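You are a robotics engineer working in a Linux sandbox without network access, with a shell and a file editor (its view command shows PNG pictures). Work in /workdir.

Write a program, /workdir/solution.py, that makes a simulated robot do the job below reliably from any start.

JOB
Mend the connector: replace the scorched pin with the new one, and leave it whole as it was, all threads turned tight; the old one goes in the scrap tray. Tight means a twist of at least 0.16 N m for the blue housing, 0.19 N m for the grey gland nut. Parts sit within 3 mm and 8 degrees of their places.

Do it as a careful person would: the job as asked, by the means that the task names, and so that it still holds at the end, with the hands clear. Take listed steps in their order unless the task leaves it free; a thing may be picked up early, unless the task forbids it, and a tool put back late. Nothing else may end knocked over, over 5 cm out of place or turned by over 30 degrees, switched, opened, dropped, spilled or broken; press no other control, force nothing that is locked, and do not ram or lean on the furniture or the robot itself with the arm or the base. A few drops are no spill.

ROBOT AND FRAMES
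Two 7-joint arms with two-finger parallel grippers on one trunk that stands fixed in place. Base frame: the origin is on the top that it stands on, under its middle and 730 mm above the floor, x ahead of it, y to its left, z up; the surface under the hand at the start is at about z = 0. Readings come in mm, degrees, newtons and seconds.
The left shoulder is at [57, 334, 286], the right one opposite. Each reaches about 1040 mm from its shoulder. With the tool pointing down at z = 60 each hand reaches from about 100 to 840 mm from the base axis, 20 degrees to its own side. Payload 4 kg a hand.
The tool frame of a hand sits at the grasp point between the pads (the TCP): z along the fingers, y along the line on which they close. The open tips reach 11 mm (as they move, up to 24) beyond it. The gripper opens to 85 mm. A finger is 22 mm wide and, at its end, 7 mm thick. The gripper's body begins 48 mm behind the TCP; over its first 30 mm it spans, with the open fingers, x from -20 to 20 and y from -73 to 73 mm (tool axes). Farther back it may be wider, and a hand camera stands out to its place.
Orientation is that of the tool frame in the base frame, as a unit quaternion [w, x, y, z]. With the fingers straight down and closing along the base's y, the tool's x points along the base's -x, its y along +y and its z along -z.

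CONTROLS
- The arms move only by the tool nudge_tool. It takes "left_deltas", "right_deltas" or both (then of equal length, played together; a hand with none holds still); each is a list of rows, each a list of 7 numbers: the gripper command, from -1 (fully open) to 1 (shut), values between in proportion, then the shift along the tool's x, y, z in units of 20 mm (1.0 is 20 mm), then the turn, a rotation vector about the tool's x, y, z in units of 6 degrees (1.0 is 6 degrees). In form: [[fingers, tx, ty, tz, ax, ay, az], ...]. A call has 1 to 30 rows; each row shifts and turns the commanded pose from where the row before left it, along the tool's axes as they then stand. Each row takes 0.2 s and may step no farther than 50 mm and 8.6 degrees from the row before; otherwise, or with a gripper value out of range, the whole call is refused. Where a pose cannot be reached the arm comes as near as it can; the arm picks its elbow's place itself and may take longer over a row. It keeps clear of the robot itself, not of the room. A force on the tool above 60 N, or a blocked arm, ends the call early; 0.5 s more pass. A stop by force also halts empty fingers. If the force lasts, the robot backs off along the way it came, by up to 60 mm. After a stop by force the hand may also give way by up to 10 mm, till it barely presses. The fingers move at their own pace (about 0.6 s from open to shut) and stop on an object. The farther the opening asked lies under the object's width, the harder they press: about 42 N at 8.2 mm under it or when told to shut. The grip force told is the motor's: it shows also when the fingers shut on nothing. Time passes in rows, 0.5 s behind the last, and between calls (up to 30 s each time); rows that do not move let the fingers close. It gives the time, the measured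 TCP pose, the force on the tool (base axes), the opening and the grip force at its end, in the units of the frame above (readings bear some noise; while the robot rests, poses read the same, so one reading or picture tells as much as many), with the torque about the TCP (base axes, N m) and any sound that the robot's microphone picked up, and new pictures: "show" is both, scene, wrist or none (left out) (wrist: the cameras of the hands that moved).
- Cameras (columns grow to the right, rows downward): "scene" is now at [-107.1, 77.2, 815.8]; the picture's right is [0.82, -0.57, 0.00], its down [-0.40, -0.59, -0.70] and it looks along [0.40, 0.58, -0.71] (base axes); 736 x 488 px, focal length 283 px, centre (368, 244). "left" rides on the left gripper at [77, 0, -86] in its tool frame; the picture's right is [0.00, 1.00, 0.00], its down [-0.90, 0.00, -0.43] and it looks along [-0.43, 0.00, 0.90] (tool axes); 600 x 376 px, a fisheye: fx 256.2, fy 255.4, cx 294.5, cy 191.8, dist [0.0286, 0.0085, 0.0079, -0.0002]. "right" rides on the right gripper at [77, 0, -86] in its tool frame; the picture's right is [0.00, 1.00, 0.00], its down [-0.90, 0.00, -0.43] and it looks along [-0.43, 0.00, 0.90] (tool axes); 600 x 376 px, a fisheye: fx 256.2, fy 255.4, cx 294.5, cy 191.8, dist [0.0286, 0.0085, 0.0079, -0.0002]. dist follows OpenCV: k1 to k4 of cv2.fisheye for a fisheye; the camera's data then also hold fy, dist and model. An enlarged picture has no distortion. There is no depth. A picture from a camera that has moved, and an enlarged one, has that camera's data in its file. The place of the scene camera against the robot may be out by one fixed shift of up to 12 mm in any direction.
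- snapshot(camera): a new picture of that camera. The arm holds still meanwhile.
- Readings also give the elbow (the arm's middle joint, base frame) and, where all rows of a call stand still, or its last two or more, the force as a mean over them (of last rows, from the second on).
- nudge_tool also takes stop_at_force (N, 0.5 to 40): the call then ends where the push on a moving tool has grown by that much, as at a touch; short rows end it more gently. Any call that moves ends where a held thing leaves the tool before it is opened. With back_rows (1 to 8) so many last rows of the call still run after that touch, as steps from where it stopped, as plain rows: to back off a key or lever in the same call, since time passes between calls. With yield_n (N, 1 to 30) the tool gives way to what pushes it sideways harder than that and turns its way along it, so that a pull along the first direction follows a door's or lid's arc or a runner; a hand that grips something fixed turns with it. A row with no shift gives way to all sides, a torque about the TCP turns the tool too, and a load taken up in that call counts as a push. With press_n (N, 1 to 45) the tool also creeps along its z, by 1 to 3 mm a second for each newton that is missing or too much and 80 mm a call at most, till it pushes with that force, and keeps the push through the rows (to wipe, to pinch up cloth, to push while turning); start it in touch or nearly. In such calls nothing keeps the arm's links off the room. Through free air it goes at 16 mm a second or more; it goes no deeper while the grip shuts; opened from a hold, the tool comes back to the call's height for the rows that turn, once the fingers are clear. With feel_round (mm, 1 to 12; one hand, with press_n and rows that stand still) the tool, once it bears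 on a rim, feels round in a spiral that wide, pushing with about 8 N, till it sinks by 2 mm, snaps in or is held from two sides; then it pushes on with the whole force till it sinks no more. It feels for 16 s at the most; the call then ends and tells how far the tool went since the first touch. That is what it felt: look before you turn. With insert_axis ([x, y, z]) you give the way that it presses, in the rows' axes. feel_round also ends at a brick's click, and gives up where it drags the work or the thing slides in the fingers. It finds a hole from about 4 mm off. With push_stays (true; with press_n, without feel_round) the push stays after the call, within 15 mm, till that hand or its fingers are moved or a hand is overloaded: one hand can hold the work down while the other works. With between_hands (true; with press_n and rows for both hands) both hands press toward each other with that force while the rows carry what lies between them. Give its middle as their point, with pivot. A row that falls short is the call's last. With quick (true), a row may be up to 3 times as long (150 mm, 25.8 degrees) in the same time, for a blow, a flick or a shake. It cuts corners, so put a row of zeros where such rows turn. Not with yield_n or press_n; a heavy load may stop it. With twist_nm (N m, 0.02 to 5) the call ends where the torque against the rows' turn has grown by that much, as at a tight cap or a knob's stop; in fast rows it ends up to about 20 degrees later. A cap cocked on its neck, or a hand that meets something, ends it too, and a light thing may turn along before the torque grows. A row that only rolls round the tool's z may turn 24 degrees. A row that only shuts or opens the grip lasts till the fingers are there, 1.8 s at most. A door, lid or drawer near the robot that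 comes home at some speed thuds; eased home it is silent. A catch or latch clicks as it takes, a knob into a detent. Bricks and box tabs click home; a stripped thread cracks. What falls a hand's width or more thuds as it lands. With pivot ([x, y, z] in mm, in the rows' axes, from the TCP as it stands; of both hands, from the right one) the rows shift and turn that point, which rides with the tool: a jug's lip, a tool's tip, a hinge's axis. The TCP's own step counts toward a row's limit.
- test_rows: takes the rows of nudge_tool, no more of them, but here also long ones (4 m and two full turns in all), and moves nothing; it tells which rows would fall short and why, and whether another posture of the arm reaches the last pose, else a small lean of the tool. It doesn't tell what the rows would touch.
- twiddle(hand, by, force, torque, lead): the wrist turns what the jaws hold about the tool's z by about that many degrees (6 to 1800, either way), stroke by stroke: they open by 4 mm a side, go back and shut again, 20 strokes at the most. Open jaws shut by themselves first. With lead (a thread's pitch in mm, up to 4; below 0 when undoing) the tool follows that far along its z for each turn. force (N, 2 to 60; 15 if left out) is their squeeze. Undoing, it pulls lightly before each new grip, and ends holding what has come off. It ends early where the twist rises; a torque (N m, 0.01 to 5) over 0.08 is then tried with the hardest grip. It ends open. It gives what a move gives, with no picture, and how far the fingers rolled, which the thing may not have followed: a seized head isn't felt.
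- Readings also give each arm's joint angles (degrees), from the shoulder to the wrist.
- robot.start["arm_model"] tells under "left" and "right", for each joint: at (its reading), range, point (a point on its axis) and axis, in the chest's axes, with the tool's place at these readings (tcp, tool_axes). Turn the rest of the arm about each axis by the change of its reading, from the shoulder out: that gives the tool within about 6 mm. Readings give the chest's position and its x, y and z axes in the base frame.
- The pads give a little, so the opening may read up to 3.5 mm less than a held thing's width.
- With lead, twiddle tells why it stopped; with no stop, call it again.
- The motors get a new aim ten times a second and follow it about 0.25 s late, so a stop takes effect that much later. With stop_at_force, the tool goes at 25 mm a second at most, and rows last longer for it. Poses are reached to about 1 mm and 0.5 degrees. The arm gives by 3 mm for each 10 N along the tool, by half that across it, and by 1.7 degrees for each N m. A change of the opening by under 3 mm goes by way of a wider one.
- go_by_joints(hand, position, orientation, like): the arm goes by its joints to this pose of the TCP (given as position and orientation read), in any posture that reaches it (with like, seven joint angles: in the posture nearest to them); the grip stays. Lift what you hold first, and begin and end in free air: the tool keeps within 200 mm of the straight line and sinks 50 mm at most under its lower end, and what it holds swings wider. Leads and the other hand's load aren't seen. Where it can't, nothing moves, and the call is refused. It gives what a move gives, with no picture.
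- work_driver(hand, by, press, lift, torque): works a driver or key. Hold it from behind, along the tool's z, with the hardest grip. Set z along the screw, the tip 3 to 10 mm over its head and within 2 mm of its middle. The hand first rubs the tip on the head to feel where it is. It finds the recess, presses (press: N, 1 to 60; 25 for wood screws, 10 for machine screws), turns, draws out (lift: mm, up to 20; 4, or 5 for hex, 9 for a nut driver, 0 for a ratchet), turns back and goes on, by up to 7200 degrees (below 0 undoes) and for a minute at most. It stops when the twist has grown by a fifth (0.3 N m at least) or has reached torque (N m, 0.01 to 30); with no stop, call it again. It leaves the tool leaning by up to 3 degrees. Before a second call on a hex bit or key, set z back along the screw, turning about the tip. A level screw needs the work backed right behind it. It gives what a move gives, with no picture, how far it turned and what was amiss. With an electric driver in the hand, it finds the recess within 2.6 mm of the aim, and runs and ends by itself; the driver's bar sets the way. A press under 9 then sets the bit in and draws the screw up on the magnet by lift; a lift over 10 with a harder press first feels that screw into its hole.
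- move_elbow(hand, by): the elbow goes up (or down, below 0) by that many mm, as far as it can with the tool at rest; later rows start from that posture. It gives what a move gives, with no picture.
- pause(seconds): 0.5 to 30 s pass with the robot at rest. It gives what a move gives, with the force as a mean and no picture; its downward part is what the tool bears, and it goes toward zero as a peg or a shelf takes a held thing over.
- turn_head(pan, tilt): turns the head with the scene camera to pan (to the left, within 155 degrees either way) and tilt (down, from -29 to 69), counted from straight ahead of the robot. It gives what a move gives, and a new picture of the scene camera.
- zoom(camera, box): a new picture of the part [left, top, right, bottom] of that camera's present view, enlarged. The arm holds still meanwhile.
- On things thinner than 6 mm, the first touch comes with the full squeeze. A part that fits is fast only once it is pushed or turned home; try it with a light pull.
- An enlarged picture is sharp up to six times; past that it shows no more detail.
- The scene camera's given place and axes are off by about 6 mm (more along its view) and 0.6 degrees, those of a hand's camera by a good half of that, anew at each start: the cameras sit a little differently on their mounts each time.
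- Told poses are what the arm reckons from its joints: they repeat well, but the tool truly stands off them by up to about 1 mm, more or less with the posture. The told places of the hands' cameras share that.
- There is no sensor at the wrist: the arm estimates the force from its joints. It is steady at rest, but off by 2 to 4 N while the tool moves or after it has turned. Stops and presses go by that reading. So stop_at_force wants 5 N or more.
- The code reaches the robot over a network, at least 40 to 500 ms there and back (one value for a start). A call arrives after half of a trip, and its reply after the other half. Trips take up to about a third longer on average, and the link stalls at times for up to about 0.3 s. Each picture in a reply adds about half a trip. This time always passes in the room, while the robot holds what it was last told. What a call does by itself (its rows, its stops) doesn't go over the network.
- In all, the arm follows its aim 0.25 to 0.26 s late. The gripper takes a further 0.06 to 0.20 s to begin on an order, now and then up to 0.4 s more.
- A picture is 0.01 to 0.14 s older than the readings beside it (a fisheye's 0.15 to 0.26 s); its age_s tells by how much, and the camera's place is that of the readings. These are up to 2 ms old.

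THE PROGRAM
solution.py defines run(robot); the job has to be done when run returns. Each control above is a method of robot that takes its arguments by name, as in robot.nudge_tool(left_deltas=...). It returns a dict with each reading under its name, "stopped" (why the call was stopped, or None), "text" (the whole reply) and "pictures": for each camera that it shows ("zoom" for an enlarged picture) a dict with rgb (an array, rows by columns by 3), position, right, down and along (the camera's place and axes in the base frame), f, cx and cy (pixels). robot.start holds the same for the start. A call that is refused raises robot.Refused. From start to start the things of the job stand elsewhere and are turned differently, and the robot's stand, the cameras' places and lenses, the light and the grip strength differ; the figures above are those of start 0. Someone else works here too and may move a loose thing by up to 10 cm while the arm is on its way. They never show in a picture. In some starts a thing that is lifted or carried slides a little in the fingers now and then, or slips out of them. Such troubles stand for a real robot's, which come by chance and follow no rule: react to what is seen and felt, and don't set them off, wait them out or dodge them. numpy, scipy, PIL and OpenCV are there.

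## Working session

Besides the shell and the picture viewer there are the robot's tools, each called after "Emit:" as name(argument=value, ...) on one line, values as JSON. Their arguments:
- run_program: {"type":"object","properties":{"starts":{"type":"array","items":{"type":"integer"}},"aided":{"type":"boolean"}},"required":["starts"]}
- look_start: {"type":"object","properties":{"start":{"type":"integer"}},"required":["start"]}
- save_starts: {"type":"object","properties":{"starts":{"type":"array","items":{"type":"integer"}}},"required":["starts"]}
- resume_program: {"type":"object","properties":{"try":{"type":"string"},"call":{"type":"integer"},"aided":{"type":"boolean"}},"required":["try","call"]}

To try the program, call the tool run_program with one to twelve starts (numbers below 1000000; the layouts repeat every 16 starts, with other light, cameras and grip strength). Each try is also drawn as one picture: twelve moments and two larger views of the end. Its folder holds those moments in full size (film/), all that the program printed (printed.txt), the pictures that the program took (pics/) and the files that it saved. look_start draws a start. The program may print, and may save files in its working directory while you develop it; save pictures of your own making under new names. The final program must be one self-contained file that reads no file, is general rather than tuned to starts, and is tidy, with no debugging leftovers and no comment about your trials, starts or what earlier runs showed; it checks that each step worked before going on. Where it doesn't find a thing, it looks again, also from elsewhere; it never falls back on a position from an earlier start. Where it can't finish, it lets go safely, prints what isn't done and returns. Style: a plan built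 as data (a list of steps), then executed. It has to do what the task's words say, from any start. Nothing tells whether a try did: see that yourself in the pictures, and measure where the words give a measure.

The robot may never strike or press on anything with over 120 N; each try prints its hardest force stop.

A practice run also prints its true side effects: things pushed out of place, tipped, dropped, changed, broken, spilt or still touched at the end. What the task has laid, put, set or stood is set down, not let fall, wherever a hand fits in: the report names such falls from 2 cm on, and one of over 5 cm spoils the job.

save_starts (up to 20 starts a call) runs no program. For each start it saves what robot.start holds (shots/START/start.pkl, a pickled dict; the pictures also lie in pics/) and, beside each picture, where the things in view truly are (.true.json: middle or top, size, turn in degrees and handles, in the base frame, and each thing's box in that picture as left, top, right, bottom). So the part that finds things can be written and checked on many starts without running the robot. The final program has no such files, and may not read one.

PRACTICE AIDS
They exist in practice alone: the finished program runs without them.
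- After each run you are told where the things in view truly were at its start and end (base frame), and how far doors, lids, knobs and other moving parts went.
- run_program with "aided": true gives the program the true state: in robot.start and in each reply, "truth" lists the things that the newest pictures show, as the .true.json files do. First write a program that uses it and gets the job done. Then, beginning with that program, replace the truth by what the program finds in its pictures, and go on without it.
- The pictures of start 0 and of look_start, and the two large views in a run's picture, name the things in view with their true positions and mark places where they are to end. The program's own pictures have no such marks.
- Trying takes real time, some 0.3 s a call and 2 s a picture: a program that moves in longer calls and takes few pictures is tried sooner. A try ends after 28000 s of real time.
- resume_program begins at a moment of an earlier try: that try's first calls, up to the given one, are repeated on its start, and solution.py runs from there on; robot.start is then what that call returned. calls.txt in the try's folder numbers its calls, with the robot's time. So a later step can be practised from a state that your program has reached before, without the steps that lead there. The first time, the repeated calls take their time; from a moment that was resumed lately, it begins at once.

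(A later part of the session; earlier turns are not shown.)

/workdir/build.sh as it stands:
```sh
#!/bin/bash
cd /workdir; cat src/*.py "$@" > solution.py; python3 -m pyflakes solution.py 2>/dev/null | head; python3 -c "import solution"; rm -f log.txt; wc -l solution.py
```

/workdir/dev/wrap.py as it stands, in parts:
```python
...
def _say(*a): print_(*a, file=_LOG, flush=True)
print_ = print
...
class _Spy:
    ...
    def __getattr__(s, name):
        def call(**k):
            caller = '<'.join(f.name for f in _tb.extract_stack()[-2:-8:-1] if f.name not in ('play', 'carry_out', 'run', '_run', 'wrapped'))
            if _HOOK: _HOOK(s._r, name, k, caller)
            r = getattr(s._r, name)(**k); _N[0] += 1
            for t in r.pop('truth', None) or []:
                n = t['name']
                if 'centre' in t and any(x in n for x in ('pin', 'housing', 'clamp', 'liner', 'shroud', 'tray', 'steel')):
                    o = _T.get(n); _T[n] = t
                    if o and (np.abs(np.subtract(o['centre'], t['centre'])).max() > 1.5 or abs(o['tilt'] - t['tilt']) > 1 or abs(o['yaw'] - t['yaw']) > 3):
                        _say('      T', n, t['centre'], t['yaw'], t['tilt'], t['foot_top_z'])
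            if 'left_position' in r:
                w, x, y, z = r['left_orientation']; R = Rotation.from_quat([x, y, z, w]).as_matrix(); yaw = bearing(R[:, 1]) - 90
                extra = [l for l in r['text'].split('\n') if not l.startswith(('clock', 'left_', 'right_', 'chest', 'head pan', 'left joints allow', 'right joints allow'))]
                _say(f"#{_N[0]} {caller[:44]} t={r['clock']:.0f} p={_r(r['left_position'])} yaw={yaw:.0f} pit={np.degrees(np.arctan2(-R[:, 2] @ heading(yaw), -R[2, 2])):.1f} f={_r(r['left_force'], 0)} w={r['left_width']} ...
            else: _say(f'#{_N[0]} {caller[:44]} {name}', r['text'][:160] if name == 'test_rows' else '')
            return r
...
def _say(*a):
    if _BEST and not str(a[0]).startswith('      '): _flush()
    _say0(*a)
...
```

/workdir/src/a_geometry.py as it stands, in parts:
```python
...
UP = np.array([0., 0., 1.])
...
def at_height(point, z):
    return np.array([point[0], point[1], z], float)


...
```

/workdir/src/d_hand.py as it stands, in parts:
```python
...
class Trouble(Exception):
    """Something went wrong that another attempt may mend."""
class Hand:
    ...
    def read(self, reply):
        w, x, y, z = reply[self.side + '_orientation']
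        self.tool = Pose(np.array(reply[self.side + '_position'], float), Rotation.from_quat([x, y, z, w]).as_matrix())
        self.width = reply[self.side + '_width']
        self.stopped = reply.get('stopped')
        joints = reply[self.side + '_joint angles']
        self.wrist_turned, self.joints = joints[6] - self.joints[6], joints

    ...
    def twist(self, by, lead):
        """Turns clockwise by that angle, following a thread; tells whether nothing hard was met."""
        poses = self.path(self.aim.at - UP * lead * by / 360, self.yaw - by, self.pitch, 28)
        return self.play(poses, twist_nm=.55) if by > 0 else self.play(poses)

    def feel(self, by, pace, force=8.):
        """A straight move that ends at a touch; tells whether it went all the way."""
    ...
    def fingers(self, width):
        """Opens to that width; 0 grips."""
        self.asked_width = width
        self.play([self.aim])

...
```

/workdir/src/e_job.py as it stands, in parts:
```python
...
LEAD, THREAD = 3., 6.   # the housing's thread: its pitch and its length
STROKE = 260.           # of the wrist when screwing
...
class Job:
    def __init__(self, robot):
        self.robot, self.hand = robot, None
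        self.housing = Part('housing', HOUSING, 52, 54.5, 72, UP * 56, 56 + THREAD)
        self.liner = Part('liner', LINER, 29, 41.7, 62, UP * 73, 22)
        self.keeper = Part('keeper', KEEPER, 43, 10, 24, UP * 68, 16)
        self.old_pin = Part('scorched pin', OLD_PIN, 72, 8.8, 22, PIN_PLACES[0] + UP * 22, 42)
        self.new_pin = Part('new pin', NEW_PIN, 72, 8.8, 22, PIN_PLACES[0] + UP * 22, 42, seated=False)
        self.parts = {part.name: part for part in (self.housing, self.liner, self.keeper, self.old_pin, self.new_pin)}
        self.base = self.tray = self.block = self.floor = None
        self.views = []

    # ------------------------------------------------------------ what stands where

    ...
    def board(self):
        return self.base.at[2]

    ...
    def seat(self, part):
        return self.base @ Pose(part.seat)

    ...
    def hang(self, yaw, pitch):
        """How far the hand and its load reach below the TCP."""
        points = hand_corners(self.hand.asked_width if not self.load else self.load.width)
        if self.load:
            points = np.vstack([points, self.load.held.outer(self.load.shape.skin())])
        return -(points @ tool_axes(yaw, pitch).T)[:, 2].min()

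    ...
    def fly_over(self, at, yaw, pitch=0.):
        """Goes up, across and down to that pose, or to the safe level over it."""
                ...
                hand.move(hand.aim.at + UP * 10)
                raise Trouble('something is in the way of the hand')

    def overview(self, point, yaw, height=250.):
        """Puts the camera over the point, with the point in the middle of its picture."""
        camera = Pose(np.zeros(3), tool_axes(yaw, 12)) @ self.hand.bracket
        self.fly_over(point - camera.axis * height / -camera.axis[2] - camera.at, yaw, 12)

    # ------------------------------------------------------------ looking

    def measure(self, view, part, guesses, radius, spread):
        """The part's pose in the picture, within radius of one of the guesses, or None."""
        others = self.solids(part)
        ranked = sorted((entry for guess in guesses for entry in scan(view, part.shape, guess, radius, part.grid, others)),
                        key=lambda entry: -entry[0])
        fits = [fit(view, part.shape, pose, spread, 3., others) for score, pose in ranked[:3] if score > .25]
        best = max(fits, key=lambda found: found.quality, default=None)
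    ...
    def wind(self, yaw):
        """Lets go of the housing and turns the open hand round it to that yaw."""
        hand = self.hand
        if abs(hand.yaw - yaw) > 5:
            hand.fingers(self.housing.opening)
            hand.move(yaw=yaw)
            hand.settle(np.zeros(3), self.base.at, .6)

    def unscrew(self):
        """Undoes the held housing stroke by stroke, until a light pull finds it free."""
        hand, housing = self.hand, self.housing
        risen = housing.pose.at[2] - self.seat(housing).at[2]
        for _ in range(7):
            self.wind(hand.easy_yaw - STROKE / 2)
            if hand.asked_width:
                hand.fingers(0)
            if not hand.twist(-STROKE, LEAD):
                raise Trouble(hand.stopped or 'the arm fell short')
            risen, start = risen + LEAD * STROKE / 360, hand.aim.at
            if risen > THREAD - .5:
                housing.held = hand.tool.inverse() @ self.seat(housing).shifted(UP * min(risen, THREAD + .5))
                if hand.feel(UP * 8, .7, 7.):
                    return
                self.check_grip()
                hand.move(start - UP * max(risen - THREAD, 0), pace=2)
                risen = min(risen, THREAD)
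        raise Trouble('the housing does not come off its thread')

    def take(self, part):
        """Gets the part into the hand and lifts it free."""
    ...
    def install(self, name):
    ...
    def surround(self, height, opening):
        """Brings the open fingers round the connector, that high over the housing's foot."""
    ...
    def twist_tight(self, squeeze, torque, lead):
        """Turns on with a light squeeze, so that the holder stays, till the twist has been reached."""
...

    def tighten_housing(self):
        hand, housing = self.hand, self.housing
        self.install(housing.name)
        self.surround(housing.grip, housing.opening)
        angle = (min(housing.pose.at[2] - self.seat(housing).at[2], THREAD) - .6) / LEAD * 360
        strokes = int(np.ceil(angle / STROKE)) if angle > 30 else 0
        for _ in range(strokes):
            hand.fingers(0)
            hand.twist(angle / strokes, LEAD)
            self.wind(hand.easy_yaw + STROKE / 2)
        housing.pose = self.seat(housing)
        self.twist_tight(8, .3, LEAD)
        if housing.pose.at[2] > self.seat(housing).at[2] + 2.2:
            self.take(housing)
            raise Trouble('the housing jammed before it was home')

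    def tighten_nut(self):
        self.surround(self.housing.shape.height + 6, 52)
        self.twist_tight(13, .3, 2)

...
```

```bash
cd /workdir && for f in runs/013_start6 runs/016_start12 runs/016_start13 runs/017_start3; do echo == $f; grep -i -B5 -A5 'left the tool\|thud' $f/log.txt | cut -c1-200 | head -34; done
```

```text
== runs/013_start6
[settle] t=336.1 p=[562.9, 668.3, 68.1] yaw=-135.4 tilt=[0.1 0.3] f=[0.2, 0.9, -0.7] mz=-0.01 w=80.3 gf=0.1 j7=-16.5
[settle] t=337.4 p=[563.4, 668.1, 68.2] yaw=-135.0 tilt=[-0.  -0.3] f=[1.1, 0.0, -0.9] mz=-0.06 w=80.3 gf=0.1 j7=-16.7
[settle] t=338.6 p=[563.1, 668.1, 67.7] yaw=-135.0 tilt=[-0.  -0.3] f=[-0.7, 1.8, -0.9] mz=0.0 w=80.3 gf=0.0 j7=-16.7
[grip blue housing] t=340.6 p=[563.1, 667.8, 68.3] yaw=-134.8 tilt=[-0.1 -0.1] f=[0.8, 1.0, 0.1] mz=-0.03 w=54.9 gf=40.3 j7=-16.7
[lift] t=344.5 p=[562.9, 667.6, 128.9] yaw=-134.8 tilt=[ 0.3 -0. ] f=[-0.7, 2.1, 1.2] mz=-0.14 w=0.0 gf=31.9 j7=-16.0 STOP
     >> stopped in row 10 (left hand): the held thing left the tool; the commanded pose is now the measured one
   T lifted blue housing [560.0, 673.0, 49.0] 37.0 0 rel [ 1.6 -6.1 79.9]
   T lifted grey gland nut [560.0, 673.0, 87.0] 37.0 0 rel [ 1.7 -6.  41.9]
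[go] t=347.1 p=[562.8, 667.9, 195.0] yaw=-134.8 tilt=[ 0.3 -0. ] f=[1.4, 0.6, -0.9] mz=-0.25 w=0.0 gf=32.0 j7=-15.2
[carry] t=350.0 p=[399.8, 548.8, 194.8] yaw=-135.0 tilt=[ 0.3 -0. ] f=[0.1, 3.3, 1.1] mz=-0.13 w=0.0 gf=31.9 j7=-16.6
[go] t=351.6 p=[399.9, 548.1, 191.9] yaw=-135.0 tilt=[ 0.2 -0.2] f=[2.4, 2.5, 0.9] mz=-0.09 w=0.0 gf=31.7 j7=-16.7
== runs/016_start12
   T undone grey gland nut [400.0, 548.0, 151.0] -94.0 0 rel [  0.5  -0.1 -18.8]
[lift] t=64.3 p=[400.1, 547.6, 197.2] yaw=-24.6 tilt=[-0.  -0.1] f=[0.8, 1.2, -0.9] mz=-0.26 w=54.4 gf=0.3 j7=-141.9
   T lifted blue housing [399.0, 552.0, 113.0] -109.0 5 rel [ 2.9  3.7 84.2]
   T lifted grey gland nut [399.0, 555.0, 151.0] -109.0 5 rel [ 4.1  6.4 46.2]
[carry] t=65.5 p=[400.8, 548.3, 196.3] yaw=-24.6 tilt=[-0.  -0.1] f=[1.5, 1.1, 0.3] mz=-0.23 w=0.0 gf=31.4 j7=-141.8 STOP
     >> stopped in row 2 (left hand): the held thing left the tool; the commanded pose is now the measured one
[pause] t=68.2 p=[400.8, 548.2, 196.4] yaw=-24.6 tilt=[-0.  -0.1] f=[1.5, 1.6, 0.3] mz=-0.23 w=0.0 gf=31.1 j7=-141.8
   T lost black cord clamp [399.0, 548.0, 119.0] -139.0 0 rel [ 1.6 -0.8 77.4]
   T lost blue housing [400.0, 548.0, 111.0] -108.0 0 rel [ 0.7 -0.3 85.4]
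   T lost grey gland nut [400.0, 548.0, 149.0] -108.0 0 rel [ 0.7 -0.4 47.4]
[go] t=70.0 p=[400.4, 547.9, 256.7] yaw=-24.6 tilt=[0. 0.] f=[1.9, 1.9, 0.4] mz=-0.13 w=85.2 gf=0.0 j7=-138.4
--
     >> stopped in row 3 (left hand): the force on the tool changed by as much as was asked; the commanded pose now lies on the row's line, as far along as the tool got
     dz housing 28.8
[grip] t=94.6 p=[566.0, 669.9, 96.9] yaw=-25.1 tilt=[0.5 0.5] f=[-0.2, -0.5, 1.0] mz=0.0 w=80.4 gf=0.1 j7=-138.3
[go] t=96.5 p=[565.9, 669.6, 149.0] yaw=-25.1 tilt=[0.6 0.5] f=[0.6, -1.2, -1.3] mz=-0.04 w=80.4 gf=0.1 j7=-136.3
[go] t=100.5 p=[400.2, 550.0, 148.6] yaw=-134.8 tilt=[-0.1  0.1] f=[-0.5, -0.4, -1.8] mz=0.2 w=62.4 gf=0.0 j7=-53.4
     >> heard: thud
   T pre white liner blue shroud [537.0, 623.0, 37.0] 156.0 87 rel [148.3  45.9 111.3]
   T pre white liner blue housing [502.0, 571.0, 39.0] -44.0 87 rel [ 86.8  57.7 109.4]
   T pre white liner grey gland nut [481.0, 540.0, 41.0] -44.0 87 rel [ 50.   64.6 107.4]
[go] t=101.6 p=[400.3, 550.0, 148.5] yaw=-134.7 tilt=[-0.1  0.1] f=[-0.8, -0.6, -1.8] mz=0.19 w=62.4 gf=0.1 j7=-53.4
[go] t=103.1 p=[400.1, 549.6, 135.7] yaw=-134.7 tilt=[-0.1  0.1] f=[-0.5, -2.3, -0.7] mz=0.22 w=62.4 gf=0.0 j7=-55.0
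== runs/016_start13
     dz housing -4.3
[grip] t=246.7 p=[399.7, 548.4, 125.8] yaw=-135.1 tilt=[-0.3  0. ] f=[0.5, -0.3, 0.2] mz=0.07 w=72.0 gf=0.0 j7=-49.1
   T released blue housing [359.0, 599.0, 53.0] -69.0 61 rel [  7.1 -64.3  73. ]
   T released grey gland nut [333.0, 619.0, 71.0] -69.0 61 rel [  2.8 -96.9  55.1]
[go] t=249.0 p=[400.5, 548.1, 250.3] yaw=-135.1 tilt=[-0.2 -0.1] f=[0.0, 0.3, -1.8] mz=-0.11 w=72.0 gf=0.1 j7=-39.2
     >> heard: thud, thud, thud
   T end red pin keeper [345.0, 568.0, 24.0] -130.0 0 rel [-24.4 -52.9 226.5]
   T end blue housing [146.0, 135.0, -700.0] 140.0 101 rel [-468.4  114.2  951.9]
   T end grey gland nut [150.0, 172.0, -707.0] 140.0 101 rel [-439.4   90.9  958.8]
== runs/017_start3
[go] t=168.4 p=[403.3, 559.5, 128.9] yaw=-105.0 tilt=[-0.  -0.2] f=[-1.0, -0.9, 0.6] mz=-0.1 w=21.8 gf=0.0 j7=-78.1
[go] t=170.1 p=[403.2, 560.1, 103.9] yaw=-105.0 tilt=[-0.  -0.2] f=[-0.9, -0.3, -0.1] mz=-0.06 w=21.8 gf=0.1 j7=-79.9
[settle] t=171.1 p=[404.2, 560.4, 104.0] yaw=-105.0 tilt=[0. 0.] f=[-2.7, -1.1, -0.6] mz=-0.14 w=21.8 gf=0.1 j7=-80.6
[grip scorched pin] t=172.5 p=[403.2, 560.6, 104.6] yaw=-105.0 tilt=[-0.2  0. ] f=[-3.9, -0.8, -0.3] mz=-0.15 w=8.8 gf=43.6 j7=-80.5
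[go] t=174.8 p=[403.8, 559.9, 135.7] yaw=-105.1 tilt=[0. 0.] f=[-1.0, -0.2, 1.0] mz=0.01 w=0.0 gf=35.0 j7=-77.2 STOP
     >> stopped in row 7 (left hand): the held thing left the tool; the commanded pose is now the measured one
[pause] t=177.4 p=[403.7, 560.0, 135.7] yaw=-105.0 tilt=[0. 0.] f=[-1.0, -0.3, 0.9] mz=0.0 w=0.0 gf=35.2 j7=-77.2
   T lost scorched pin [404.0, 560.0, 63.0] -132.0 0 rel [ 0.1  0.3 72.7]
[go] t=179.3 p=[404.0, 559.6, 195.6] yaw=-105.1 tilt=[0.1 0.1] f=[-0.5, -0.8, 0.7] mz=-0.06 w=84.7 gf=0.1 j7=-72.6
EVENT lost scorched pin [404.0, 560.0, 63.0] 0
[go] t=181.2 p=[403.9, 560.0, 249.7] yaw=-105.1 tilt=[0.1 0.1] f=[-0.7, -0.6, 0.1] mz=-0.31 w=84.7 gf=0.0 j7=-68.9
```

```bash
cd /workdir && python3 - <<'E'
p='src/e_job.py'; s=open(p).read()
old=s[s.index("    def tighten_housing(self):"):s.index("    def tighten_nut(self):")]
new='''    def tighten_housing(self):
        hand, housing = self.hand, self.housing
        self.install(housing.name)
        self.surround(housing.grip, housing.opening)
        while self.thread_left > 90:
            angle = (self.thread_left - 70) / np.ceil((self.thread_left - 70) / STROKE)
            hand.fingers(0)
            self.thread_left = self.thread_left - angle if hand.twist(angle, LEAD) else 0.
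            self.wind(hand.easy_yaw + STROKE / 2)
        housing.pose = self.seat(housing)
        self.twist_tight(8, .3, LEAD)
        if housing.pose.at[2] > self.seat(housing).at[2] + 3:
            self.take(housing)
            raise Trouble('the housing jammed before it was home')

'''
s=s.replace(old,new)
s=s.replace("""        self.views = []

    # ------------------------------------------------------------ what stands where""","""        self.views, self.thread_left = [], 0.

    # ------------------------------------------------------------ what stands where""")
s=s.replace("""                if hand.feel(UP * 8, .7, 7.):
                    return
""","""                self.thread_left = 360 * THREAD / LEAD
                if hand.feel(UP * 8, .7, 7.):
                    return
""")
open(p,'w').write(s)
p='dev/wrap.py'; s=open(p).read()
s=s.replace("""            if _HOOK: _HOOK(s._r, name, k, caller)
            r = getattr(s._r, name)(**k); _N[0] += 1
""","""            r = _HOOK(s._r, name, k, caller) if _HOOK else None
            r = r or getattr(s._r, name)(**k); _N[0] += 1
""")
open(p,'w').write(s)
E
cat > dev/faults.py <<'E'

# ======== development fault injection (not part of the final program)
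import random as _random
_rng = _random.Random(); _done = set()
_SLIP = dict(p=1., low=6, high=36, only=None)
def _slip(robot, name, k, caller):
    if name != 'nudge_tool' or not caller.startswith('feel<take') or not _JOB.load: return
    part = _JOB.load; key = (part.name, part.seated)
    if key in _done or (_SLIP['only'] and key not in _SLIP['only']): return
    _done.add(key)
    if _rng.random() > _SLIP['p']: return
    h = _rng.uniform(_SLIP['low'], _SLIP['high']); n = int(np.ceil(h / 5))
    dx, dy = _rng.uniform(-1, 1) / 20, _rng.uniform(-1, 1) / 20
    _say('FAULT slip', key, round(h)); print_('FAULT slip', key, round(h))
    robot.nudge_tool(left_deltas=[[1, 0, 0, -h / n / 20, 0, 0, 0]] * n, stop_at_force=12); _N[0] += 1
    loose = 1 - 2 * (part.width + 3.2) / 85
    more = int(np.ceil(max(part.shape.height - part.grip + 28 - h, 10) / 5))
    robot.nudge_tool(left_deltas=[[loose, dx, dy, -.2, 0, 0, 0]] * 3 + [[loose, 0, 0, -.25, 0, 0, 0]] * more); _N[0] += 1
    r = robot.nudge_tool(left_deltas=[[1, 0, 0, 0, 0, 0, 0]])
    r['stopped'] = 'the held thing left the tool'
    return r
_HOOK = _slip
E
./build.sh dev/wrap.py dev/faults.py
```

```text
1387 solution.py
```

Emit:
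run_program(starts=[1,2,3,4], aided=true)

```text
start 1: the program ran to its end; ended at 152 s after 66 calls; force stops 0; side effects: none; picture: runs/026_start1/film.png
truly, at the start (base frame, mm): new pin middle [354.0, 424.0, 43.0], turned -135.0 degrees; black cord clamp middle [400.0, 548.0, 119.0], turned -135.0 degrees; blue shroud middle [399.0, 548.0, 49.0], turned -135.0 degrees; blue housing middle [400.0, 548.0, 105.0], turned -135.0 degrees; grey gland nut middle [400.0, 548.0, 143.0], turned -135.0 degrees; scrap top [251.0, 470.0, 14.0], turned -135.0 degrees; steel holder middle [400.0, 548.0, 28.0], turned -135.0 degrees; repair work board middle [400.0, 548.0, 20.0], turned -135.0 degrees; scrap tray middle [251.0, 470.0, 21.0], turned -135.0 degrees; black skirt ring middle [509.0, 431.0, 14.0], turned -135.0 degrees; brass lamp shell middle [460.0, 382.0, 13.0], turned -135.0 degrees; blue switch module middle [417.0, 332.0, 13.0], turned -135.0 degrees; switch bar leaflet middle [513.0, -103.0, 133.0], turned -135.0 degrees; grey back box middle [346.0, 64.0, 13.0], turned -135.0 degrees; white outlet module middle [375.0, 290.0, 11.0], turned -135.0 degrees; black skirt ring middle [562.0, 378.0, 14.0], turned -135.0 degrees
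truly, at the end (base frame, mm): new pin middle [354.0, 424.0, 43.0], turned -135.0 degrees; black cord clamp middle [400.0, 548.0, 119.0], turned -135.0 degrees; blue shroud middle [400.0, 548.0, 49.0], turned -135.0 degrees; blue housing middle [400.0, 548.0, 111.0], turned -102.0 degrees; grey gland nut middle [400.0, 548.0, 149.0], turned -102.0 degrees; scrap top [251.0, 470.0, 14.0], turned -135.0 degrees; steel holder middle [400.0, 548.0, 28.0], turned -135.0 degrees; repair work board middle [400.0, 548.0, 20.0], turned -135.0 degrees; black skirt ring middle [509.0, 431.0, 14.0], turned -135.0 degrees; scrap tray middle [251.0, 470.0, 21.0], turned -135.0 degrees; brass lamp shell middle [460.0, 382.0, 13.0], turned -135.0 degrees; blue switch module middle [417.0, 332.0, 13.0], turned -135.0 degrees; black skirt ring middle [562.0, 378.0, 14.0], turned -135.0 degrees; brass lamp shell middle [513.0, 329.0, 13.0], turned -135.0 degrees; white outlet module middle [375.0, 290.0, 11.0], turned -135.0 degrees; switch bar leaflet middle [513.0, -103.0, 133.0], turned -135.0 degrees
FAULT slip ('housing', True) 7
unscrew the housing and set it aside: the housing slipped out of the fingers
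unscrew the housing and set it aside: the arm fell short
unscrew the housing and set it aside: the arm fell short
unscrew the housing and set it aside: the arm fell short
unscrew the housing and set it aside: the arm fell short
let go: the arm fell short
Not done: unscrew the housing and set it aside; set aside the liner with the cord clamp; tell which pin is scorched; set aside the pin keeper; lay the scorched pin in the scrap tray; put in the new pin; put back the pin keeper; put back the liner with the cord clamp; put back the housing; screw the housing tight; screw the gland nut tight

start 2: the program ran to its end; ended at 156 s after 67 calls; force stops 0; side effects: none; picture: runs/026_start2/film.png
truly, at the start (base frame, mm): new pin middle [354.0, 495.0, 43.0], turned -135.0 degrees; blue shroud middle [399.0, 619.0, 49.0], turned -135.0 degrees; blue housing middle [400.0, 619.0, 105.0], turned -135.0 degrees; grey gland nut middle [400.0, 619.0, 143.0], turned -135.0 degrees; scrap top [251.0, 541.0, 14.0], turned -135.0 degrees; switch bar leaflet middle [513.0, -32.0, 133.0], turned -135.0 degrees; frame rest middle [410.0, 71.0, 5.0], turned -135.0 degrees; white face plate middle [332.0, -7.0, 15.0], turned -135.0 degrees; black grid middle [488.0, 148.0, 15.0], turned -135.0 degrees; steel holder middle [400.0, 619.0, 28.0], turned -135.0 degrees; grey back box middle [347.0, 134.0, 13.0], turned -135.0 degrees; scrap tray middle [251.0, 541.0, 21.0], turned -135.0 degrees; repair work board middle [400.0, 619.0, 20.0], turned -135.0 degrees; brass lamp shell middle [460.0, 452.0, 13.0], turned -135.0 degrees; blue switch module middle [417.0, 403.0, 13.0], turned -135.0 degrees; black skirt ring middle [509.0, 502.0, 14.0], turned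 -135.0 degrees
truly, at the end (base frame, mm): new pin middle [353.0, 495.0, 43.0], turned -135.0 degrees; black cord clamp middle [399.0, 619.0, 119.0], turned -135.0 degrees; blue shroud middle [399.0, 619.0, 49.0], turned -135.0 degrees; blue housing middle [400.0, 619.0, 111.0], turned -106.0 degrees; grey gland nut middle [400.0, 619.0, 149.0], turned -106.0 degrees; scrap top [251.0, 541.0, 14.0], turned -135.0 degrees; steel holder middle [400.0, 619.0, 28.0], turned -135.0 degrees; repair work board middle [399.0, 619.0, 20.0], turned -135.0 degrees; switch bar leaflet middle [513.0, -32.0, 133.0], turned -135.0 degrees; black skirt ring middle [509.0, 502.0, 14.0], turned -135.0 degrees; scrap tray middle [251.0, 541.0, 21.0], turned -135.0 degrees; brass lamp shell middle [460.0, 452.0, 13.0], turned -135.0 degrees; blue switch module middle [417.0, 403.0, 13.0], turned -135.0 degrees; black skirt ring middle [562.0, 449.0, 14.0], turned -135.0 degrees; frame rest middle [410.0, 71.0, 5.0], turned -135.0 degrees; white face plate middle [332.0, -7.0, 15.0], turned -135.0 degrees
FAULT slip ('housing', True) 10
unscrew the housing and set it aside: the housing slipped out of the fingers
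unscrew the housing and set it aside: the arm fell short
unscrew the housing and set it aside: the arm fell short
unscrew the housing and set it aside: the arm fell short
unscrew the housing and set it aside: the arm fell short
let go: the arm fell short
Not done: unscrew the housing and set it aside; set aside the liner with the cord clamp; tell which pin is scorched; set aside the pin keeper; lay the scorched pin in the scrap tray; put in the new pin; put back the pin keeper; put back the liner with the cord clamp; put back the housing; screw the housing tight; screw the gland nut tight

start 3: the program ran to its end; ended at 154 s after 67 calls; force stops 0; side effects: none; picture: runs/026_start3/film.png
truly, at the start (base frame, mm): new pin middle [354.0, 424.0, 43.0], turned -135.0 degrees; black cord clamp middle [400.0, 548.0, 119.0], turned -135.0 degrees; blue shroud middle [399.0, 548.0, 49.0], turned -135.0 degrees; blue housing middle [400.0, 548.0, 105.0], turned -135.0 degrees; grey gland nut middle [400.0, 548.0, 143.0], turned -135.0 degrees; scrap top [251.0, 470.0, 14.0], turned -135.0 degrees; switch bar leaflet middle [513.0, -103.0, 133.0], turned -135.0 degrees; grey back box middle [346.0, 64.0, 13.0], turned -135.0 degrees; frame rest middle [410.0, 0.0, 5.0], turned -135.0 degrees; black grid middle [488.0, 78.0, 15.0], turned -135.0 degrees; steel holder middle [400.0, 548.0, 28.0], turned -135.0 degrees; black skirt ring middle [509.0, 431.0, 14.0], turned -135.0 degrees; white face plate middle [332.0, -78.0, 15.0], turned -135.0 degrees; brass lamp shell middle [460.0, 382.0, 13.0], turned -135.0 degrees; repair work board middle [400.0, 548.0, 20.0], turned -135.0 degrees; blue switch module middle [417.0, 332.0, 13.0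], turned -135.0 degrees
truly, at the end (base frame, mm): new pin middle [354.0, 424.0, 43.0], turned -135.0 degrees; black cord clamp middle [400.0, 548.0, 119.0], turned -135.0 degrees; blue shroud middle [400.0, 548.0, 49.0], turned -135.0 degrees; blue housing middle [400.0, 548.0, 111.0], turned -99.0 degrees; grey gland nut middle [400.0, 548.0, 149.0], turned -99.0 degrees; scrap top [251.0, 470.0, 14.0], turned -135.0 degrees; steel holder middle [400.0, 548.0, 28.0], turned -135.0 degrees; repair work board middle [400.0, 548.0, 20.0], turned -135.0 degrees; black skirt ring middle [509.0, 431.0, 14.0], turned -135.0 degrees; scrap tray middle [251.0, 470.0, 21.0], turned -135.0 degrees; brass lamp shell middle [460.0, 382.0, 13.0], turned -135.0 degrees; switch bar leaflet middle [513.0, -103.0, 133.0], turned -135.0 degrees; grey back box middle [346.0, 64.0, 13.0], turned -135.0 degrees; blue switch module middle [417.0, 332.0, 13.0], turned -135.0 degrees; frame rest middle [410.0, 0.0, 5.0], turned -135.0 degrees; black grid middle [488.0, 78.0, 15.0], turned -135.0 degrees
FAULT slip ('housing', True) 6
unscrew the housing and set it aside: the housing slipped out of the fingers
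unscrew the housing and set it aside: the arm fell short
unscrew the housing and set it aside: the arm fell short
unscrew the housing and set it aside: the arm fell short
unscrew the housing and set it aside: the arm fell short
let go: the arm fell short
Not done: unscrew the housing and set it aside; set aside the liner with the cord clamp; tell which pin is scorched; set aside the pin keeper; lay the scorched pin in the scrap tray; put in the new pin; put back the pin keeper; put back the liner with the cord clamp; put back the housing; screw the housing tight; screw the gland nut tight

start 4: the program ran to its end; ended at 163 s after 68 calls; force stops 0; side effects: none; picture: runs/026_start4/film.png
truly, at the start (base frame, mm): new pin middle [354.0, 424.0, 43.0], turned -135.0 degrees; black cord clamp middle [400.0, 548.0, 119.0], turned -135.0 degrees; blue shroud middle [399.0, 548.0, 49.0], turned -135.0 degrees; blue housing middle [400.0, 548.0, 105.0], turned -135.0 degrees; grey gland nut middle [400.0, 548.0, 143.0], turned -135.0 degrees; scrap top [251.0, 470.0, 14.0], turned -135.0 degrees; switch bar leaflet middle [513.0, -103.0, 133.0], turned -135.0 degrees; grey back box middle [346.0, 64.0, 13.0], turned -135.0 degrees; frame rest middle [410.0, 0.0, 5.0], turned -135.0 degrees; black grid middle [488.0, 78.0, 15.0], turned -135.0 degrees; white face plate middle [332.0, -78.0, 15.0], turned -135.0 degrees; steel holder middle [400.0, 548.0, 28.0], turned -135.0 degrees; repair work board middle [400.0, 548.0, 20.0], turned -135.0 degrees; black skirt ring middle [509.0, 431.0, 14.0], turned -135.0 degrees; cream dimmer knob middle [247.0, -71.0, 8.0], turned -135.0 degrees; red switch module middle [481.0, 184.0, 13.0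], turned -135.0 degrees
truly, at the end (base frame, mm): new pin middle [354.0, 424.0, 43.0], turned -135.0 degrees; black cord clamp middle [400.0, 548.0, 119.0], turned -135.0 degrees; blue shroud middle [400.0, 548.0, 49.0], turned -135.0 degrees; blue housing middle [400.0, 548.0, 111.0], turned -97.0 degrees; grey gland nut middle [400.0, 548.0, 149.0], turned -97.0 degrees; scrap top [252.0, 470.0, 14.0], turned -135.0 degrees; steel holder middle [400.0, 548.0, 28.0], turned -135.0 degrees; repair work board middle [400.0, 548.0, 20.0], turned -135.0 degrees; switch bar leaflet middle [513.0, -103.0, 133.0], turned -135.0 degrees; black skirt ring middle [509.0, 431.0, 14.0], turned -135.0 degrees; grey back box middle [346.0, 64.0, 13.0], turned -135.0 degrees; scrap tray middle [252.0, 470.0, 21.0], turned -135.0 degrees; frame rest middle [410.0, 0.0, 5.0], turned -135.0 degrees; brass lamp shell middle [460.0, 382.0, 13.0], turned -135.0 degrees; black grid middle [488.0, 78.0, 15.0], turned -135.0 degrees; white face plate middle [332.0, -78.0, 15.0], turned -135.0 degrees
FAULT slip ('housing', True) 22
unscrew the housing and set it aside: the housing slipped out of the fingers
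unscrew the housing and set it aside: the arm fell short
unscrew the housing and set it aside: the arm fell short
unscrew the housing and set it aside: the arm fell short
unscrew the housing and set it aside: the arm fell short
let go: the arm fell short
Not done: unscrew the housing and set it aside; set aside the liner with the cord clamp; tell which pin is scorched; set aside the pin keeper; lay the scorched pin in the scrap tray; put in the new pin; put back the pin keeper; put back the liner with the cord clamp; put back the housing; screw the housing tight; screw the gland nut tight
```

```bash
cd /workdir && grep -A45 'FAULT' runs/026_start4/log.txt | cut -c1-260
```

```text
FAULT slip ('housing', True) 22
      T blue housing [400.0, 548.0, 111.0] -78.0 0 [72.0, 150.0]
#48 feel<take<park t=113 p=[399.8, 546.4, 213.4] yaw=-4 pit=-0.2 f=[1.0, -0.0, -1.0] w=0.0 j=[0, 21, 44, -124] 
#49 check_grip<take<park t=115 p=[399.8, 546.4, 213.4] yaw=-4 pit=-0.2 f=[1.0, -0.0, -2.0] w=0.0 j=[0, 21, 44, -124] 
PRINT unscrew the housing and set it aside: the housing slipped out of the fingers
#50 feel<recover t=116 p=[399.5, 546.6, 218.6] yaw=-4 pit=-0.2 f=[-1.0, -1.0, 3.0] w=0.0 j=[0, 21, 44, -125] 
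      T blue housing [400.0, 548.0, 111.0] -97.0 0 [72.0, 150.0]
#51 move<fly_over<overview<search<park t=121 p=[405.4, 547.7, 183.4] yaw=-135 pit=12.1 f=[-13.0, -8.0, 34.0] w=0.0 j=[-20, 14, 12, -12] 
PRINT unscrew the housing and set it aside: the arm fell short
#52 feel<recover t=122 p=[405.4, 547.7, 183.5] yaw=-135 pit=12.0 f=[-2.0, -6.0, 20.0] w=0.0 j=[-19, 14, 12, -12] 
#53 feel<recover t=128 p=[404.2, 547.4, 300.6] yaw=-134 pit=11.9 f=[-0.0, 0.0, 1.0] w=0.0 j=[-17, 6, 13, -15] 
#54 relax<recover t=130 p=[401.0, 547.6, 310.0] yaw=-135 pit=0.0 f=[2.0, 0.0, 1.0] w=0.0 j=[6, 17, 52, 2] 
#55 move<fly_over<overview<search<park t=133 p=[403.8, 548.8, 183.2] yaw=-134 pit=11.8 f=[-8.0, -10.0, 35.0] w=0.0 j=[7, 18, 48, 6] 
PRINT unscrew the housing and set it aside: the arm fell short
#56 feel<recover t=134 p=[403.7, 548.9, 183.5] yaw=-134 pit=11.9 f=[-5.0, -4.0, 25.0] w=0.0 j=[7, 18, 48, 6] 
#57 feel<recover t=139 p=[403.8, 548.2, 300.6] yaw=-134 pit=12.0 f=[1.0, 1.0, 0.0] w=0.0 j=[17, 8, 55, -6] 
#58 relax<recover t=141 p=[401.3, 547.8, 309.7] yaw=-134 pit=-0.1 f=[0.0, 0.0, 1.0] w=0.0 j=[6, 17, 53, 3] 
#59 move<fly_over<overview<search<park t=144 p=[404.2, 548.8, 183.4] yaw=-134 pit=12.2 f=[-4.0, -6.0, 34.0] w=0.0 j=[7, 18, 49, 7] 
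PRINT unscrew the housing and set it aside: the arm fell short
#60 feel<recover t=145 p=[404.3, 548.8, 183.6] yaw=-134 pit=12.2 f=[-5.0, -5.0, 24.0] w=0.0 j=[8, 18, 49, 7] 
#61 feel<recover t=150 p=[404.9, 548.1, 300.7] yaw=-134 pit=12.3 f=[0.0, 1.0, -1.0] w=0.0 j=[17, 7, 54, -7] 
#62 relax<recover t=152 p=[401.4, 547.5, 309.5] yaw=-134 pit=0.0 f=[-1.0, -1.0, 0.0] w=0.0 j=[6, 17, 53, 2] 
#63 move<fly_over<overview<search<park t=155 p=[403.9, 547.9, 183.4] yaw=-135 pit=11.8 f=[-8.0, -8.0, 33.0] w=0.0 j=[6, 18, 48, 7] 
PRINT unscrew the housing and set it aside: the arm fell short
STEP let go
#64 move<stand_clear<give_up t=157 p=[404.8, 547.7, 275.7] yaw=-135 pit=12.0 f=[-3.0, -0.0, -0.0] w=0.0 j=[17, 10, 55, -5] 
PRINT let go: the arm fell short
#65 feel<recover t=158 p=[404.6, 547.3, 280.9] yaw=-134 pit=11.9 f=[1.0, -1.0, 1.0] w=0.0 j=[17, 9, 55, -5] 
#66 feel<recover t=160 p=[404.3, 547.5, 310.1] yaw=-135 pit=11.9 f=[3.0, 1.0, -1.0] w=0.0 j=[19, 7, 56, -7] 
#67 relax<recover t=161 p=[401.2, 548.2, 309.3] yaw=-134 pit=0.0 f=[2.0, -1.0, -2.0] w=0.0 j=[7, 17, 54, 3] 
#68 move<stand_clear<give_up t=163 p=[401.0, 548.0, 290.5] yaw=-134 pit=0.0 f=[2.0, -0.0, 0.0] w=0.0 j=[6, 18, 53, 3] 
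PRINT Not done: unscrew the housing and set it aside; set aside the liner with the cord clamp; tell which pin is scorched; set aside the pin keeper; lay the scorched pin in the scrap tray; put in the new pin; put back the pin keeper; put back the liner with th
END
```

```bash
cd /workdir && python3 - <<'E'
p='src/e_job.py'; s=open(p).read()
old=s[s.index("    def overview(self, point, yaw, height=250.):"):s.index("    # ------------------------------------------------------------ looking")]
new='''    def rise(self):
        """Lifts the hand straight up, above all that may stand on the board."""
        hand = self.hand
        level = self.board + 190 + self.hang(0, hand.pitch)
        if hand.aim.at[2] < level - 2:
            hand.feel(UP * (level - hand.aim.at[2]), 5., 15.)

    def overview(self, point, yaw):
        """Puts the camera high over the point, with the fingers out of its way."""
        self.rise()
        self.fly_over(at_height(point, self.hand.aim.at[2]), yaw)
        if not self.load and self.hand.asked_width < 85:
            self.hand.fingers(85)

'''
s=s.replace(old,new)
open(p,'w').write(s)
E
sed -i 's/low=6, high=36/low=15, high=60/' dev/faults.py; ./build.sh dev/wrap.py dev/faults.py
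```

```text
1396 solution.py
```

Emit:
run_program(starts=[1,2,3,4], aided=true)

```text
start 1: the program ran to its end; ended at 720 s after 400 calls; force stops 0; side effects: sp holder was pushed out of place; picture: runs/027_start1/film.png
truly, at the start (base frame, mm): new pin middle [354.0, 424.0, 43.0], turned -135.0 degrees; black cord clamp middle [400.0, 548.0, 119.0], turned -135.0 degrees; blue shroud middle [399.0, 548.0, 49.0], turned -135.0 degrees; blue housing middle [400.0, 548.0, 105.0], turned -135.0 degrees; grey gland nut middle [400.0, 548.0, 143.0], turned -135.0 degrees; scrap top [251.0, 470.0, 14.0], turned -135.0 degrees; steel holder middle [400.0, 548.0, 28.0], turned -135.0 degrees; repair work board middle [400.0, 548.0, 20.0], turned -135.0 degrees; scrap tray middle [251.0, 470.0, 21.0], turned -135.0 degrees; black skirt ring middle [509.0, 431.0, 14.0], turned -135.0 degrees; brass lamp shell middle [460.0, 382.0, 13.0], turned -135.0 degrees; blue switch module middle [417.0, 332.0, 13.0], turned -135.0 degrees; switch bar leaflet middle [513.0, -103.0, 133.0], turned -135.0 degrees; grey back box middle [346.0, 64.0, 13.0], turned -135.0 degrees; white outlet module middle [375.0, 290.0, 11.0], turned -135.0 degrees; black skirt ring middle [562.0, 378.0, 14.0], turned -135.0 degrees
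truly, at the end (base frame, mm): new pin middle [402.0, 534.0, 63.0], turned -130.0 degrees; blue pin middle [409.0, 556.0, 63.0], turned 71.0 degrees; green pin middle [387.0, 551.0, 63.0], turned 71.0 degrees; white liner middle [398.0, 547.0, 98.0], turned 126.0 degrees; black cord clamp middle [398.0, 547.0, 119.0], turned 124.0 degrees; blue shroud middle [399.0, 547.0, 49.0], turned 73.0 degrees; blue housing middle [399.0, 547.0, 105.0], turned 48.0 degrees; grey gland nut middle [399.0, 547.0, 143.0], turned 48.0 degrees; scorched pin middle [252.0, 471.0, 19.0], turned 150.0 degrees; scrap top [250.0, 469.0, 14.0], turned -135.0 degrees; steel holder middle [399.0, 547.0, 28.0], turned 73.0 degrees; repair work board middle [399.0, 548.0, 20.0], turned -135.0 degrees; black skirt ring middle [509.0, 431.0, 14.0], turned -135.0 degrees; scrap tray middle [250.0, 469.0, 21.0], turned -135.0 degrees; brass lamp shell middle [460.0, 382.0, 13.0], turned -135.0 degrees; blue switch module middle [417.0, 332.0, 13.0], turned -135.0 degrees
FAULT slip ('housing', True) 31
unscrew the housing and set it aside: the housing slipped out of the fingers
FAULT slip ('liner', True) 36
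set aside the liner with the cord clamp: the liner slipped out of the fingers
FAULT slip ('keeper', True) 51
set aside the pin keeper: the keeper slipped out of the fingers
FAULT slip ('scorched pin', True) 58
lay the scorched pin in the scrap tray: the scorched pin slipped out of the fingers
FAULT slip ('new pin', False) 18
put in the new pin: the new pin slipped out of the fingers
put back the pin keeper: the fingers did not close on the keeper
FAULT slip ('keeper', False) 52
put back the pin keeper: the keeper slipped out of the fingers
FAULT slip ('liner', False) 30
put back the liner with the cord clamp: the liner slipped out of the fingers
FAULT slip ('housing', False) 24
put back the housing: the housing slipped out of the fingers
The connector is mended and the scorched pin lies in the scrap tray.

start 2: the program ran to its end; ended at 698 s after 391 calls; force stops 0; side effects: sp holder was pushed out of place; picture: runs/027_start2/film.png
truly, at the start (base frame, mm): new pin middle [354.0, 495.0, 43.0], turned -135.0 degrees; blue shroud middle [399.0, 619.0, 49.0], turned -135.0 degrees; blue housing middle [400.0, 619.0, 105.0], turned -135.0 degrees; grey gland nut middle [400.0, 619.0, 143.0], turned -135.0 degrees; scrap top [251.0, 541.0, 14.0], turned -135.0 degrees; switch bar leaflet middle [513.0, -32.0, 133.0], turned -135.0 degrees; frame rest middle [410.0, 71.0, 5.0], turned -135.0 degrees; white face plate middle [332.0, -7.0, 15.0], turned -135.0 degrees; black grid middle [488.0, 148.0, 15.0], turned -135.0 degrees; steel holder middle [400.0, 619.0, 28.0], turned -135.0 degrees; grey back box middle [347.0, 134.0, 13.0], turned -135.0 degrees; scrap tray middle [251.0, 541.0, 21.0], turned -135.0 degrees; repair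 work board middle [400.0, 619.0, 20.0], turned -135.0 degrees; brass lamp shell middle [460.0, 452.0, 13.0], turned -135.0 degrees; blue switch module middle [417.0, 403.0, 13.0], turned -135.0 degrees; black skirt ring middle [509.0, 502.0, 14.0], turned -135.0 degrees
truly, at the end (base frame, mm): new pin middle [399.0, 604.0, 63.0], turned -141.0 degrees; blue pin middle [411.0, 623.0, 63.0], turned 58.0 degrees; green pin middle [389.0, 624.0, 63.0], turned 56.0 degrees; red pin keeper middle [399.0, 617.0, 92.0], turned 56.0 degrees; black cord clamp middle [400.0, 617.0, 119.0], turned 63.0 degrees; blue shroud middle [400.0, 618.0, 49.0], turned 57.0 degrees; blue housing middle [400.0, 618.0, 105.0], turned 30.0 degrees; grey gland nut middle [400.0, 618.0, 143.0], turned 30.0 degrees; scorched pin middle [250.0, 541.0, 19.0], turned -20.0 degrees; scrap top [250.0, 539.0, 14.0], turned -135.0 degrees; steel holder middle [400.0, 618.0, 28.0], turned 57.0 degrees; repair work board middle [399.0, 619.0, 20.0], turned -135.0 degrees; switch bar leaflet middle [513.0, -32.0, 133.0], turned -135.0 degrees; black skirt ring middle [509.0, 502.0, 14.0], turned -135.0 degrees; scrap tray middle [250.0, 539.0, 21.0], turned -135.0 degrees; brass lamp shell middle [460.0, 452.0, 13.0], turned -135.0 degrees
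FAULT slip ('housing', True) 57
unscrew the housing and set it aside: the housing slipped out of the fingers
FAULT slip ('liner', np.True_) 39
set aside the liner with the cord clamp: the liner slipped out of the fingers
FAULT slip ('keeper', True) 34
set aside the pin keeper: the keeper slipped out of the fingers
FAULT slip ('scorched pin', True) 18
lay the scorched pin in the scrap tray: the scorched pin slipped out of the fingers
FAULT slip ('new pin', False) 34
put in the new pin: the new pin slipped out of the fingers
FAULT slip ('keeper', False) 29
put back the pin keeper: the keeper slipped out of the fingers
FAULT slip ('liner', False) 58
put back the liner with the cord clamp: the liner slipped out of the fingers
FAULT slip ('housing', False) 44
put back the housing: the housing slipped out of the fingers
The connector is mended and the scorched pin lies in the scrap tray.

start 3: the program ran to its end; ended at 713 s after 391 calls; force stops 0; side effects: sp holder was pushed out of place; picture: runs/027_start3/film.png
truly, at the start (base frame, mm): new pin middle [354.0, 424.0, 43.0], turned -135.0 degrees; black cord clamp middle [400.0, 548.0, 119.0], turned -135.0 degrees; blue shroud middle [399.0, 548.0, 49.0], turned -135.0 degrees; blue housing middle [400.0, 548.0, 105.0], turned -135.0 degrees; grey gland nut middle [400.0, 548.0, 143.0], turned -135.0 degrees; scrap top [251.0, 470.0, 14.0], turned -135.0 degrees; switch bar leaflet middle [513.0, -103.0, 133.0], turned -135.0 degrees; grey back box middle [346.0, 64.0, 13.0], turned -135.0 degrees; frame rest middle [410.0, 0.0, 5.0], turned -135.0 degrees; black grid middle [488.0, 78.0, 15.0], turned -135.0 degrees; steel holder middle [400.0, 548.0, 28.0], turned -135.0 degrees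; black skirt ring middle [509.0, 431.0, 14.0], turned -135.0 degrees; white face plate middle [332.0, -78.0, 15.0], turned -135.0 degrees; brass lamp shell middle [460.0, 382.0, 13.0], turned -135.0 degrees; repair work board middle [400.0, 548.0, 20.0], turned -135.0 degrees; blue switch module middle [417.0, 332.0, 13.0], turned -135.0 degrees
truly, at the end (base frame, mm): new pin middle [394.0, 538.0, 63.0], turned -145.0 degrees; blue pin middle [409.0, 554.0, 63.0], turned 51.0 degrees; green pin middle [387.0, 558.0, 63.0], turned 51.0 degrees; red pin keeper middle [396.0, 550.0, 92.0], turned 49.0 degrees; black cord clamp middle [397.0, 550.0, 119.0], turned 76.0 degrees; blue shroud middle [397.0, 550.0, 49.0], turned 51.0 degrees; blue housing middle [397.0, 550.0, 105.0], turned 23.0 degrees; grey gland nut middle [397.0, 550.0, 143.0], turned 23.0 degrees; scorched pin middle [250.0, 471.0, 19.0], turned 163.0 degrees; scrap top [250.0, 468.0, 14.0], turned -135.0 degrees; steel holder middle [397.0, 550.0, 28.0], turned 51.0 degrees; repair work board middle [399.0, 548.0, 20.0], turned -135.0 degrees; black skirt ring middle [509.0, 431.0, 14.0], turned -135.0 degrees; scrap tray middle [250.0, 468.0, 21.0], turned -135.0 degrees; brass lamp shell middle [460.0, 382.0, 13.0], turned -135.0 degrees; switch bar leaflet middle [513.0, -103.0, 133.0], turned -135.0 degrees
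FAULT slip ('housing', True) 54
unscrew the housing and set it aside: the housing slipped out of the fingers
FAULT slip ('liner', np.True_) 36
set aside the liner with the cord clamp: the liner slipped out of the fingers
FAULT slip ('keeper', True) 40
set aside the pin keeper: the keeper slipped out of the fingers
FAULT slip ('scorched pin', True) 51
lay the scorched pin in the scrap tray: the scorched pin slipped out of the fingers
FAULT slip ('new pin', False) 16
put in the new pin: the new pin slipped out of the fingers
FAULT slip ('keeper', False) 34
put back the pin keeper: the keeper slipped out of the fingers
FAULT slip ('liner', False) 19
put back the liner with the cord clamp: the liner slipped out of the fingers
FAULT slip ('housing', False) 44
put back the housing: the housing slipped out of the fingers
put back the housing: stopped in row 10 (left hand): the held thing left the tool; the commanded pose is now the measured one
  the housing slipped out of the fingers
The connector is mended and the scorched pin lies in the scrap tray.

start 4: the program ran to its end; ended at 760 s after 410 calls; force stops 0; side effects: sp holder was pushed out of place; picture: runs/027_start4/film.png
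truly, at the start (base frame, mm): new pin middle [354.0, 424.0, 43.0], turned -135.0 degrees; black cord clamp middle [400.0, 548.0, 119.0], turned -135.0 degrees; blue shroud middle [399.0, 548.0, 49.0], turned -135.0 degrees; blue housing middle [400.0, 548.0, 105.0], turned -135.0 degrees; grey gland nut middle [400.0, 548.0, 143.0], turned -135.0 degrees; scrap top [251.0, 470.0, 14.0], turned -135.0 degrees; switch bar leaflet middle [513.0, -103.0, 133.0], turned -135.0 degrees; grey back box middle [346.0, 64.0, 13.0], turned -135.0 degrees; frame rest middle [410.0, 0.0, 5.0], turned -135.0 degrees; black grid middle [488.0, 78.0, 15.0], turned -135.0 degrees; white face plate middle [332.0, -78.0, 15.0], turned -135.0 degrees; steel holder middle [400.0, 548.0, 28.0], turned -135.0 degrees; repair work board middle [400.0, 548.0, 20.0], turned -135.0 degrees; black skirt ring middle [509.0, 431.0, 14.0], turned -135.0 degrees; cream dimmer knob middle [247.0, -71.0, 8.0], turned -135.0 degrees; red switch module middle [481.0, 184.0, 13.0], turned -135.0 degrees
truly, at the end (base frame, mm): new pin middle [390.0, 547.0, 63.0], turned -145.0 degrees; blue pin middle [412.0, 542.0, 63.0], turned -13.0 degrees; green pin middle [406.0, 564.0, 63.0], turned -19.0 degrees; red pin keeper middle [403.0, 551.0, 92.0], turned -14.0 degrees; black cord clamp middle [403.0, 551.0, 119.0], turned 10.0 degrees; blue shroud middle [402.0, 550.0, 49.0], turned -13.0 degrees; blue housing middle [402.0, 551.0, 105.0], turned 25.0 degrees; grey gland nut middle [402.0, 551.0, 143.0], turned 25.0 degrees; scorched pin middle [253.0, 472.0, 19.0], turned -33.0 degrees; scrap top [251.0, 470.0, 14.0], turned -135.0 degrees; steel holder middle [402.0, 551.0, 28.0], turned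 -13.0 degrees; repair work board middle [400.0, 548.0, 20.0], turned -135.0 degrees; switch bar leaflet middle [513.0, -103.0, 133.0], turned -135.0 degrees; black skirt ring middle [509.0, 431.0, 14.0], turned -135.0 degrees; grey back box middle [346.0, 64.0, 13.0], turned -135.0 degrees; scrap tray middle [251.0, 470.0, 21.0], turned -135.0 degrees
FAULT slip ('housing', True) 59
unscrew the housing and set it aside: the housing slipped out of the fingers
FAULT slip ('liner', True) 52
set aside the liner with the cord clamp: the liner slipped out of the fingers
FAULT slip ('keeper', True) 33
set aside the pin keeper: the keeper slipped out of the fingers
FAULT slip ('scorched pin', True) 52
lay the scorched pin in the scrap tray: the scorched pin slipped out of the fingers
FAULT slip ('new pin', False) 20
put in the new pin: the new pin slipped out of the fingers
FAULT slip ('keeper', False) 31
put back the pin keeper: the keeper slipped out of the fingers
FAULT slip ('liner', False) 35
put back the liner with the cord clamp: the liner slipped out of the fingers
FAULT slip ('housing', False) 18
put back the housing: the housing slipped out of the fingers
The connector is mended and the scorched pin lies in the scrap tray.
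```

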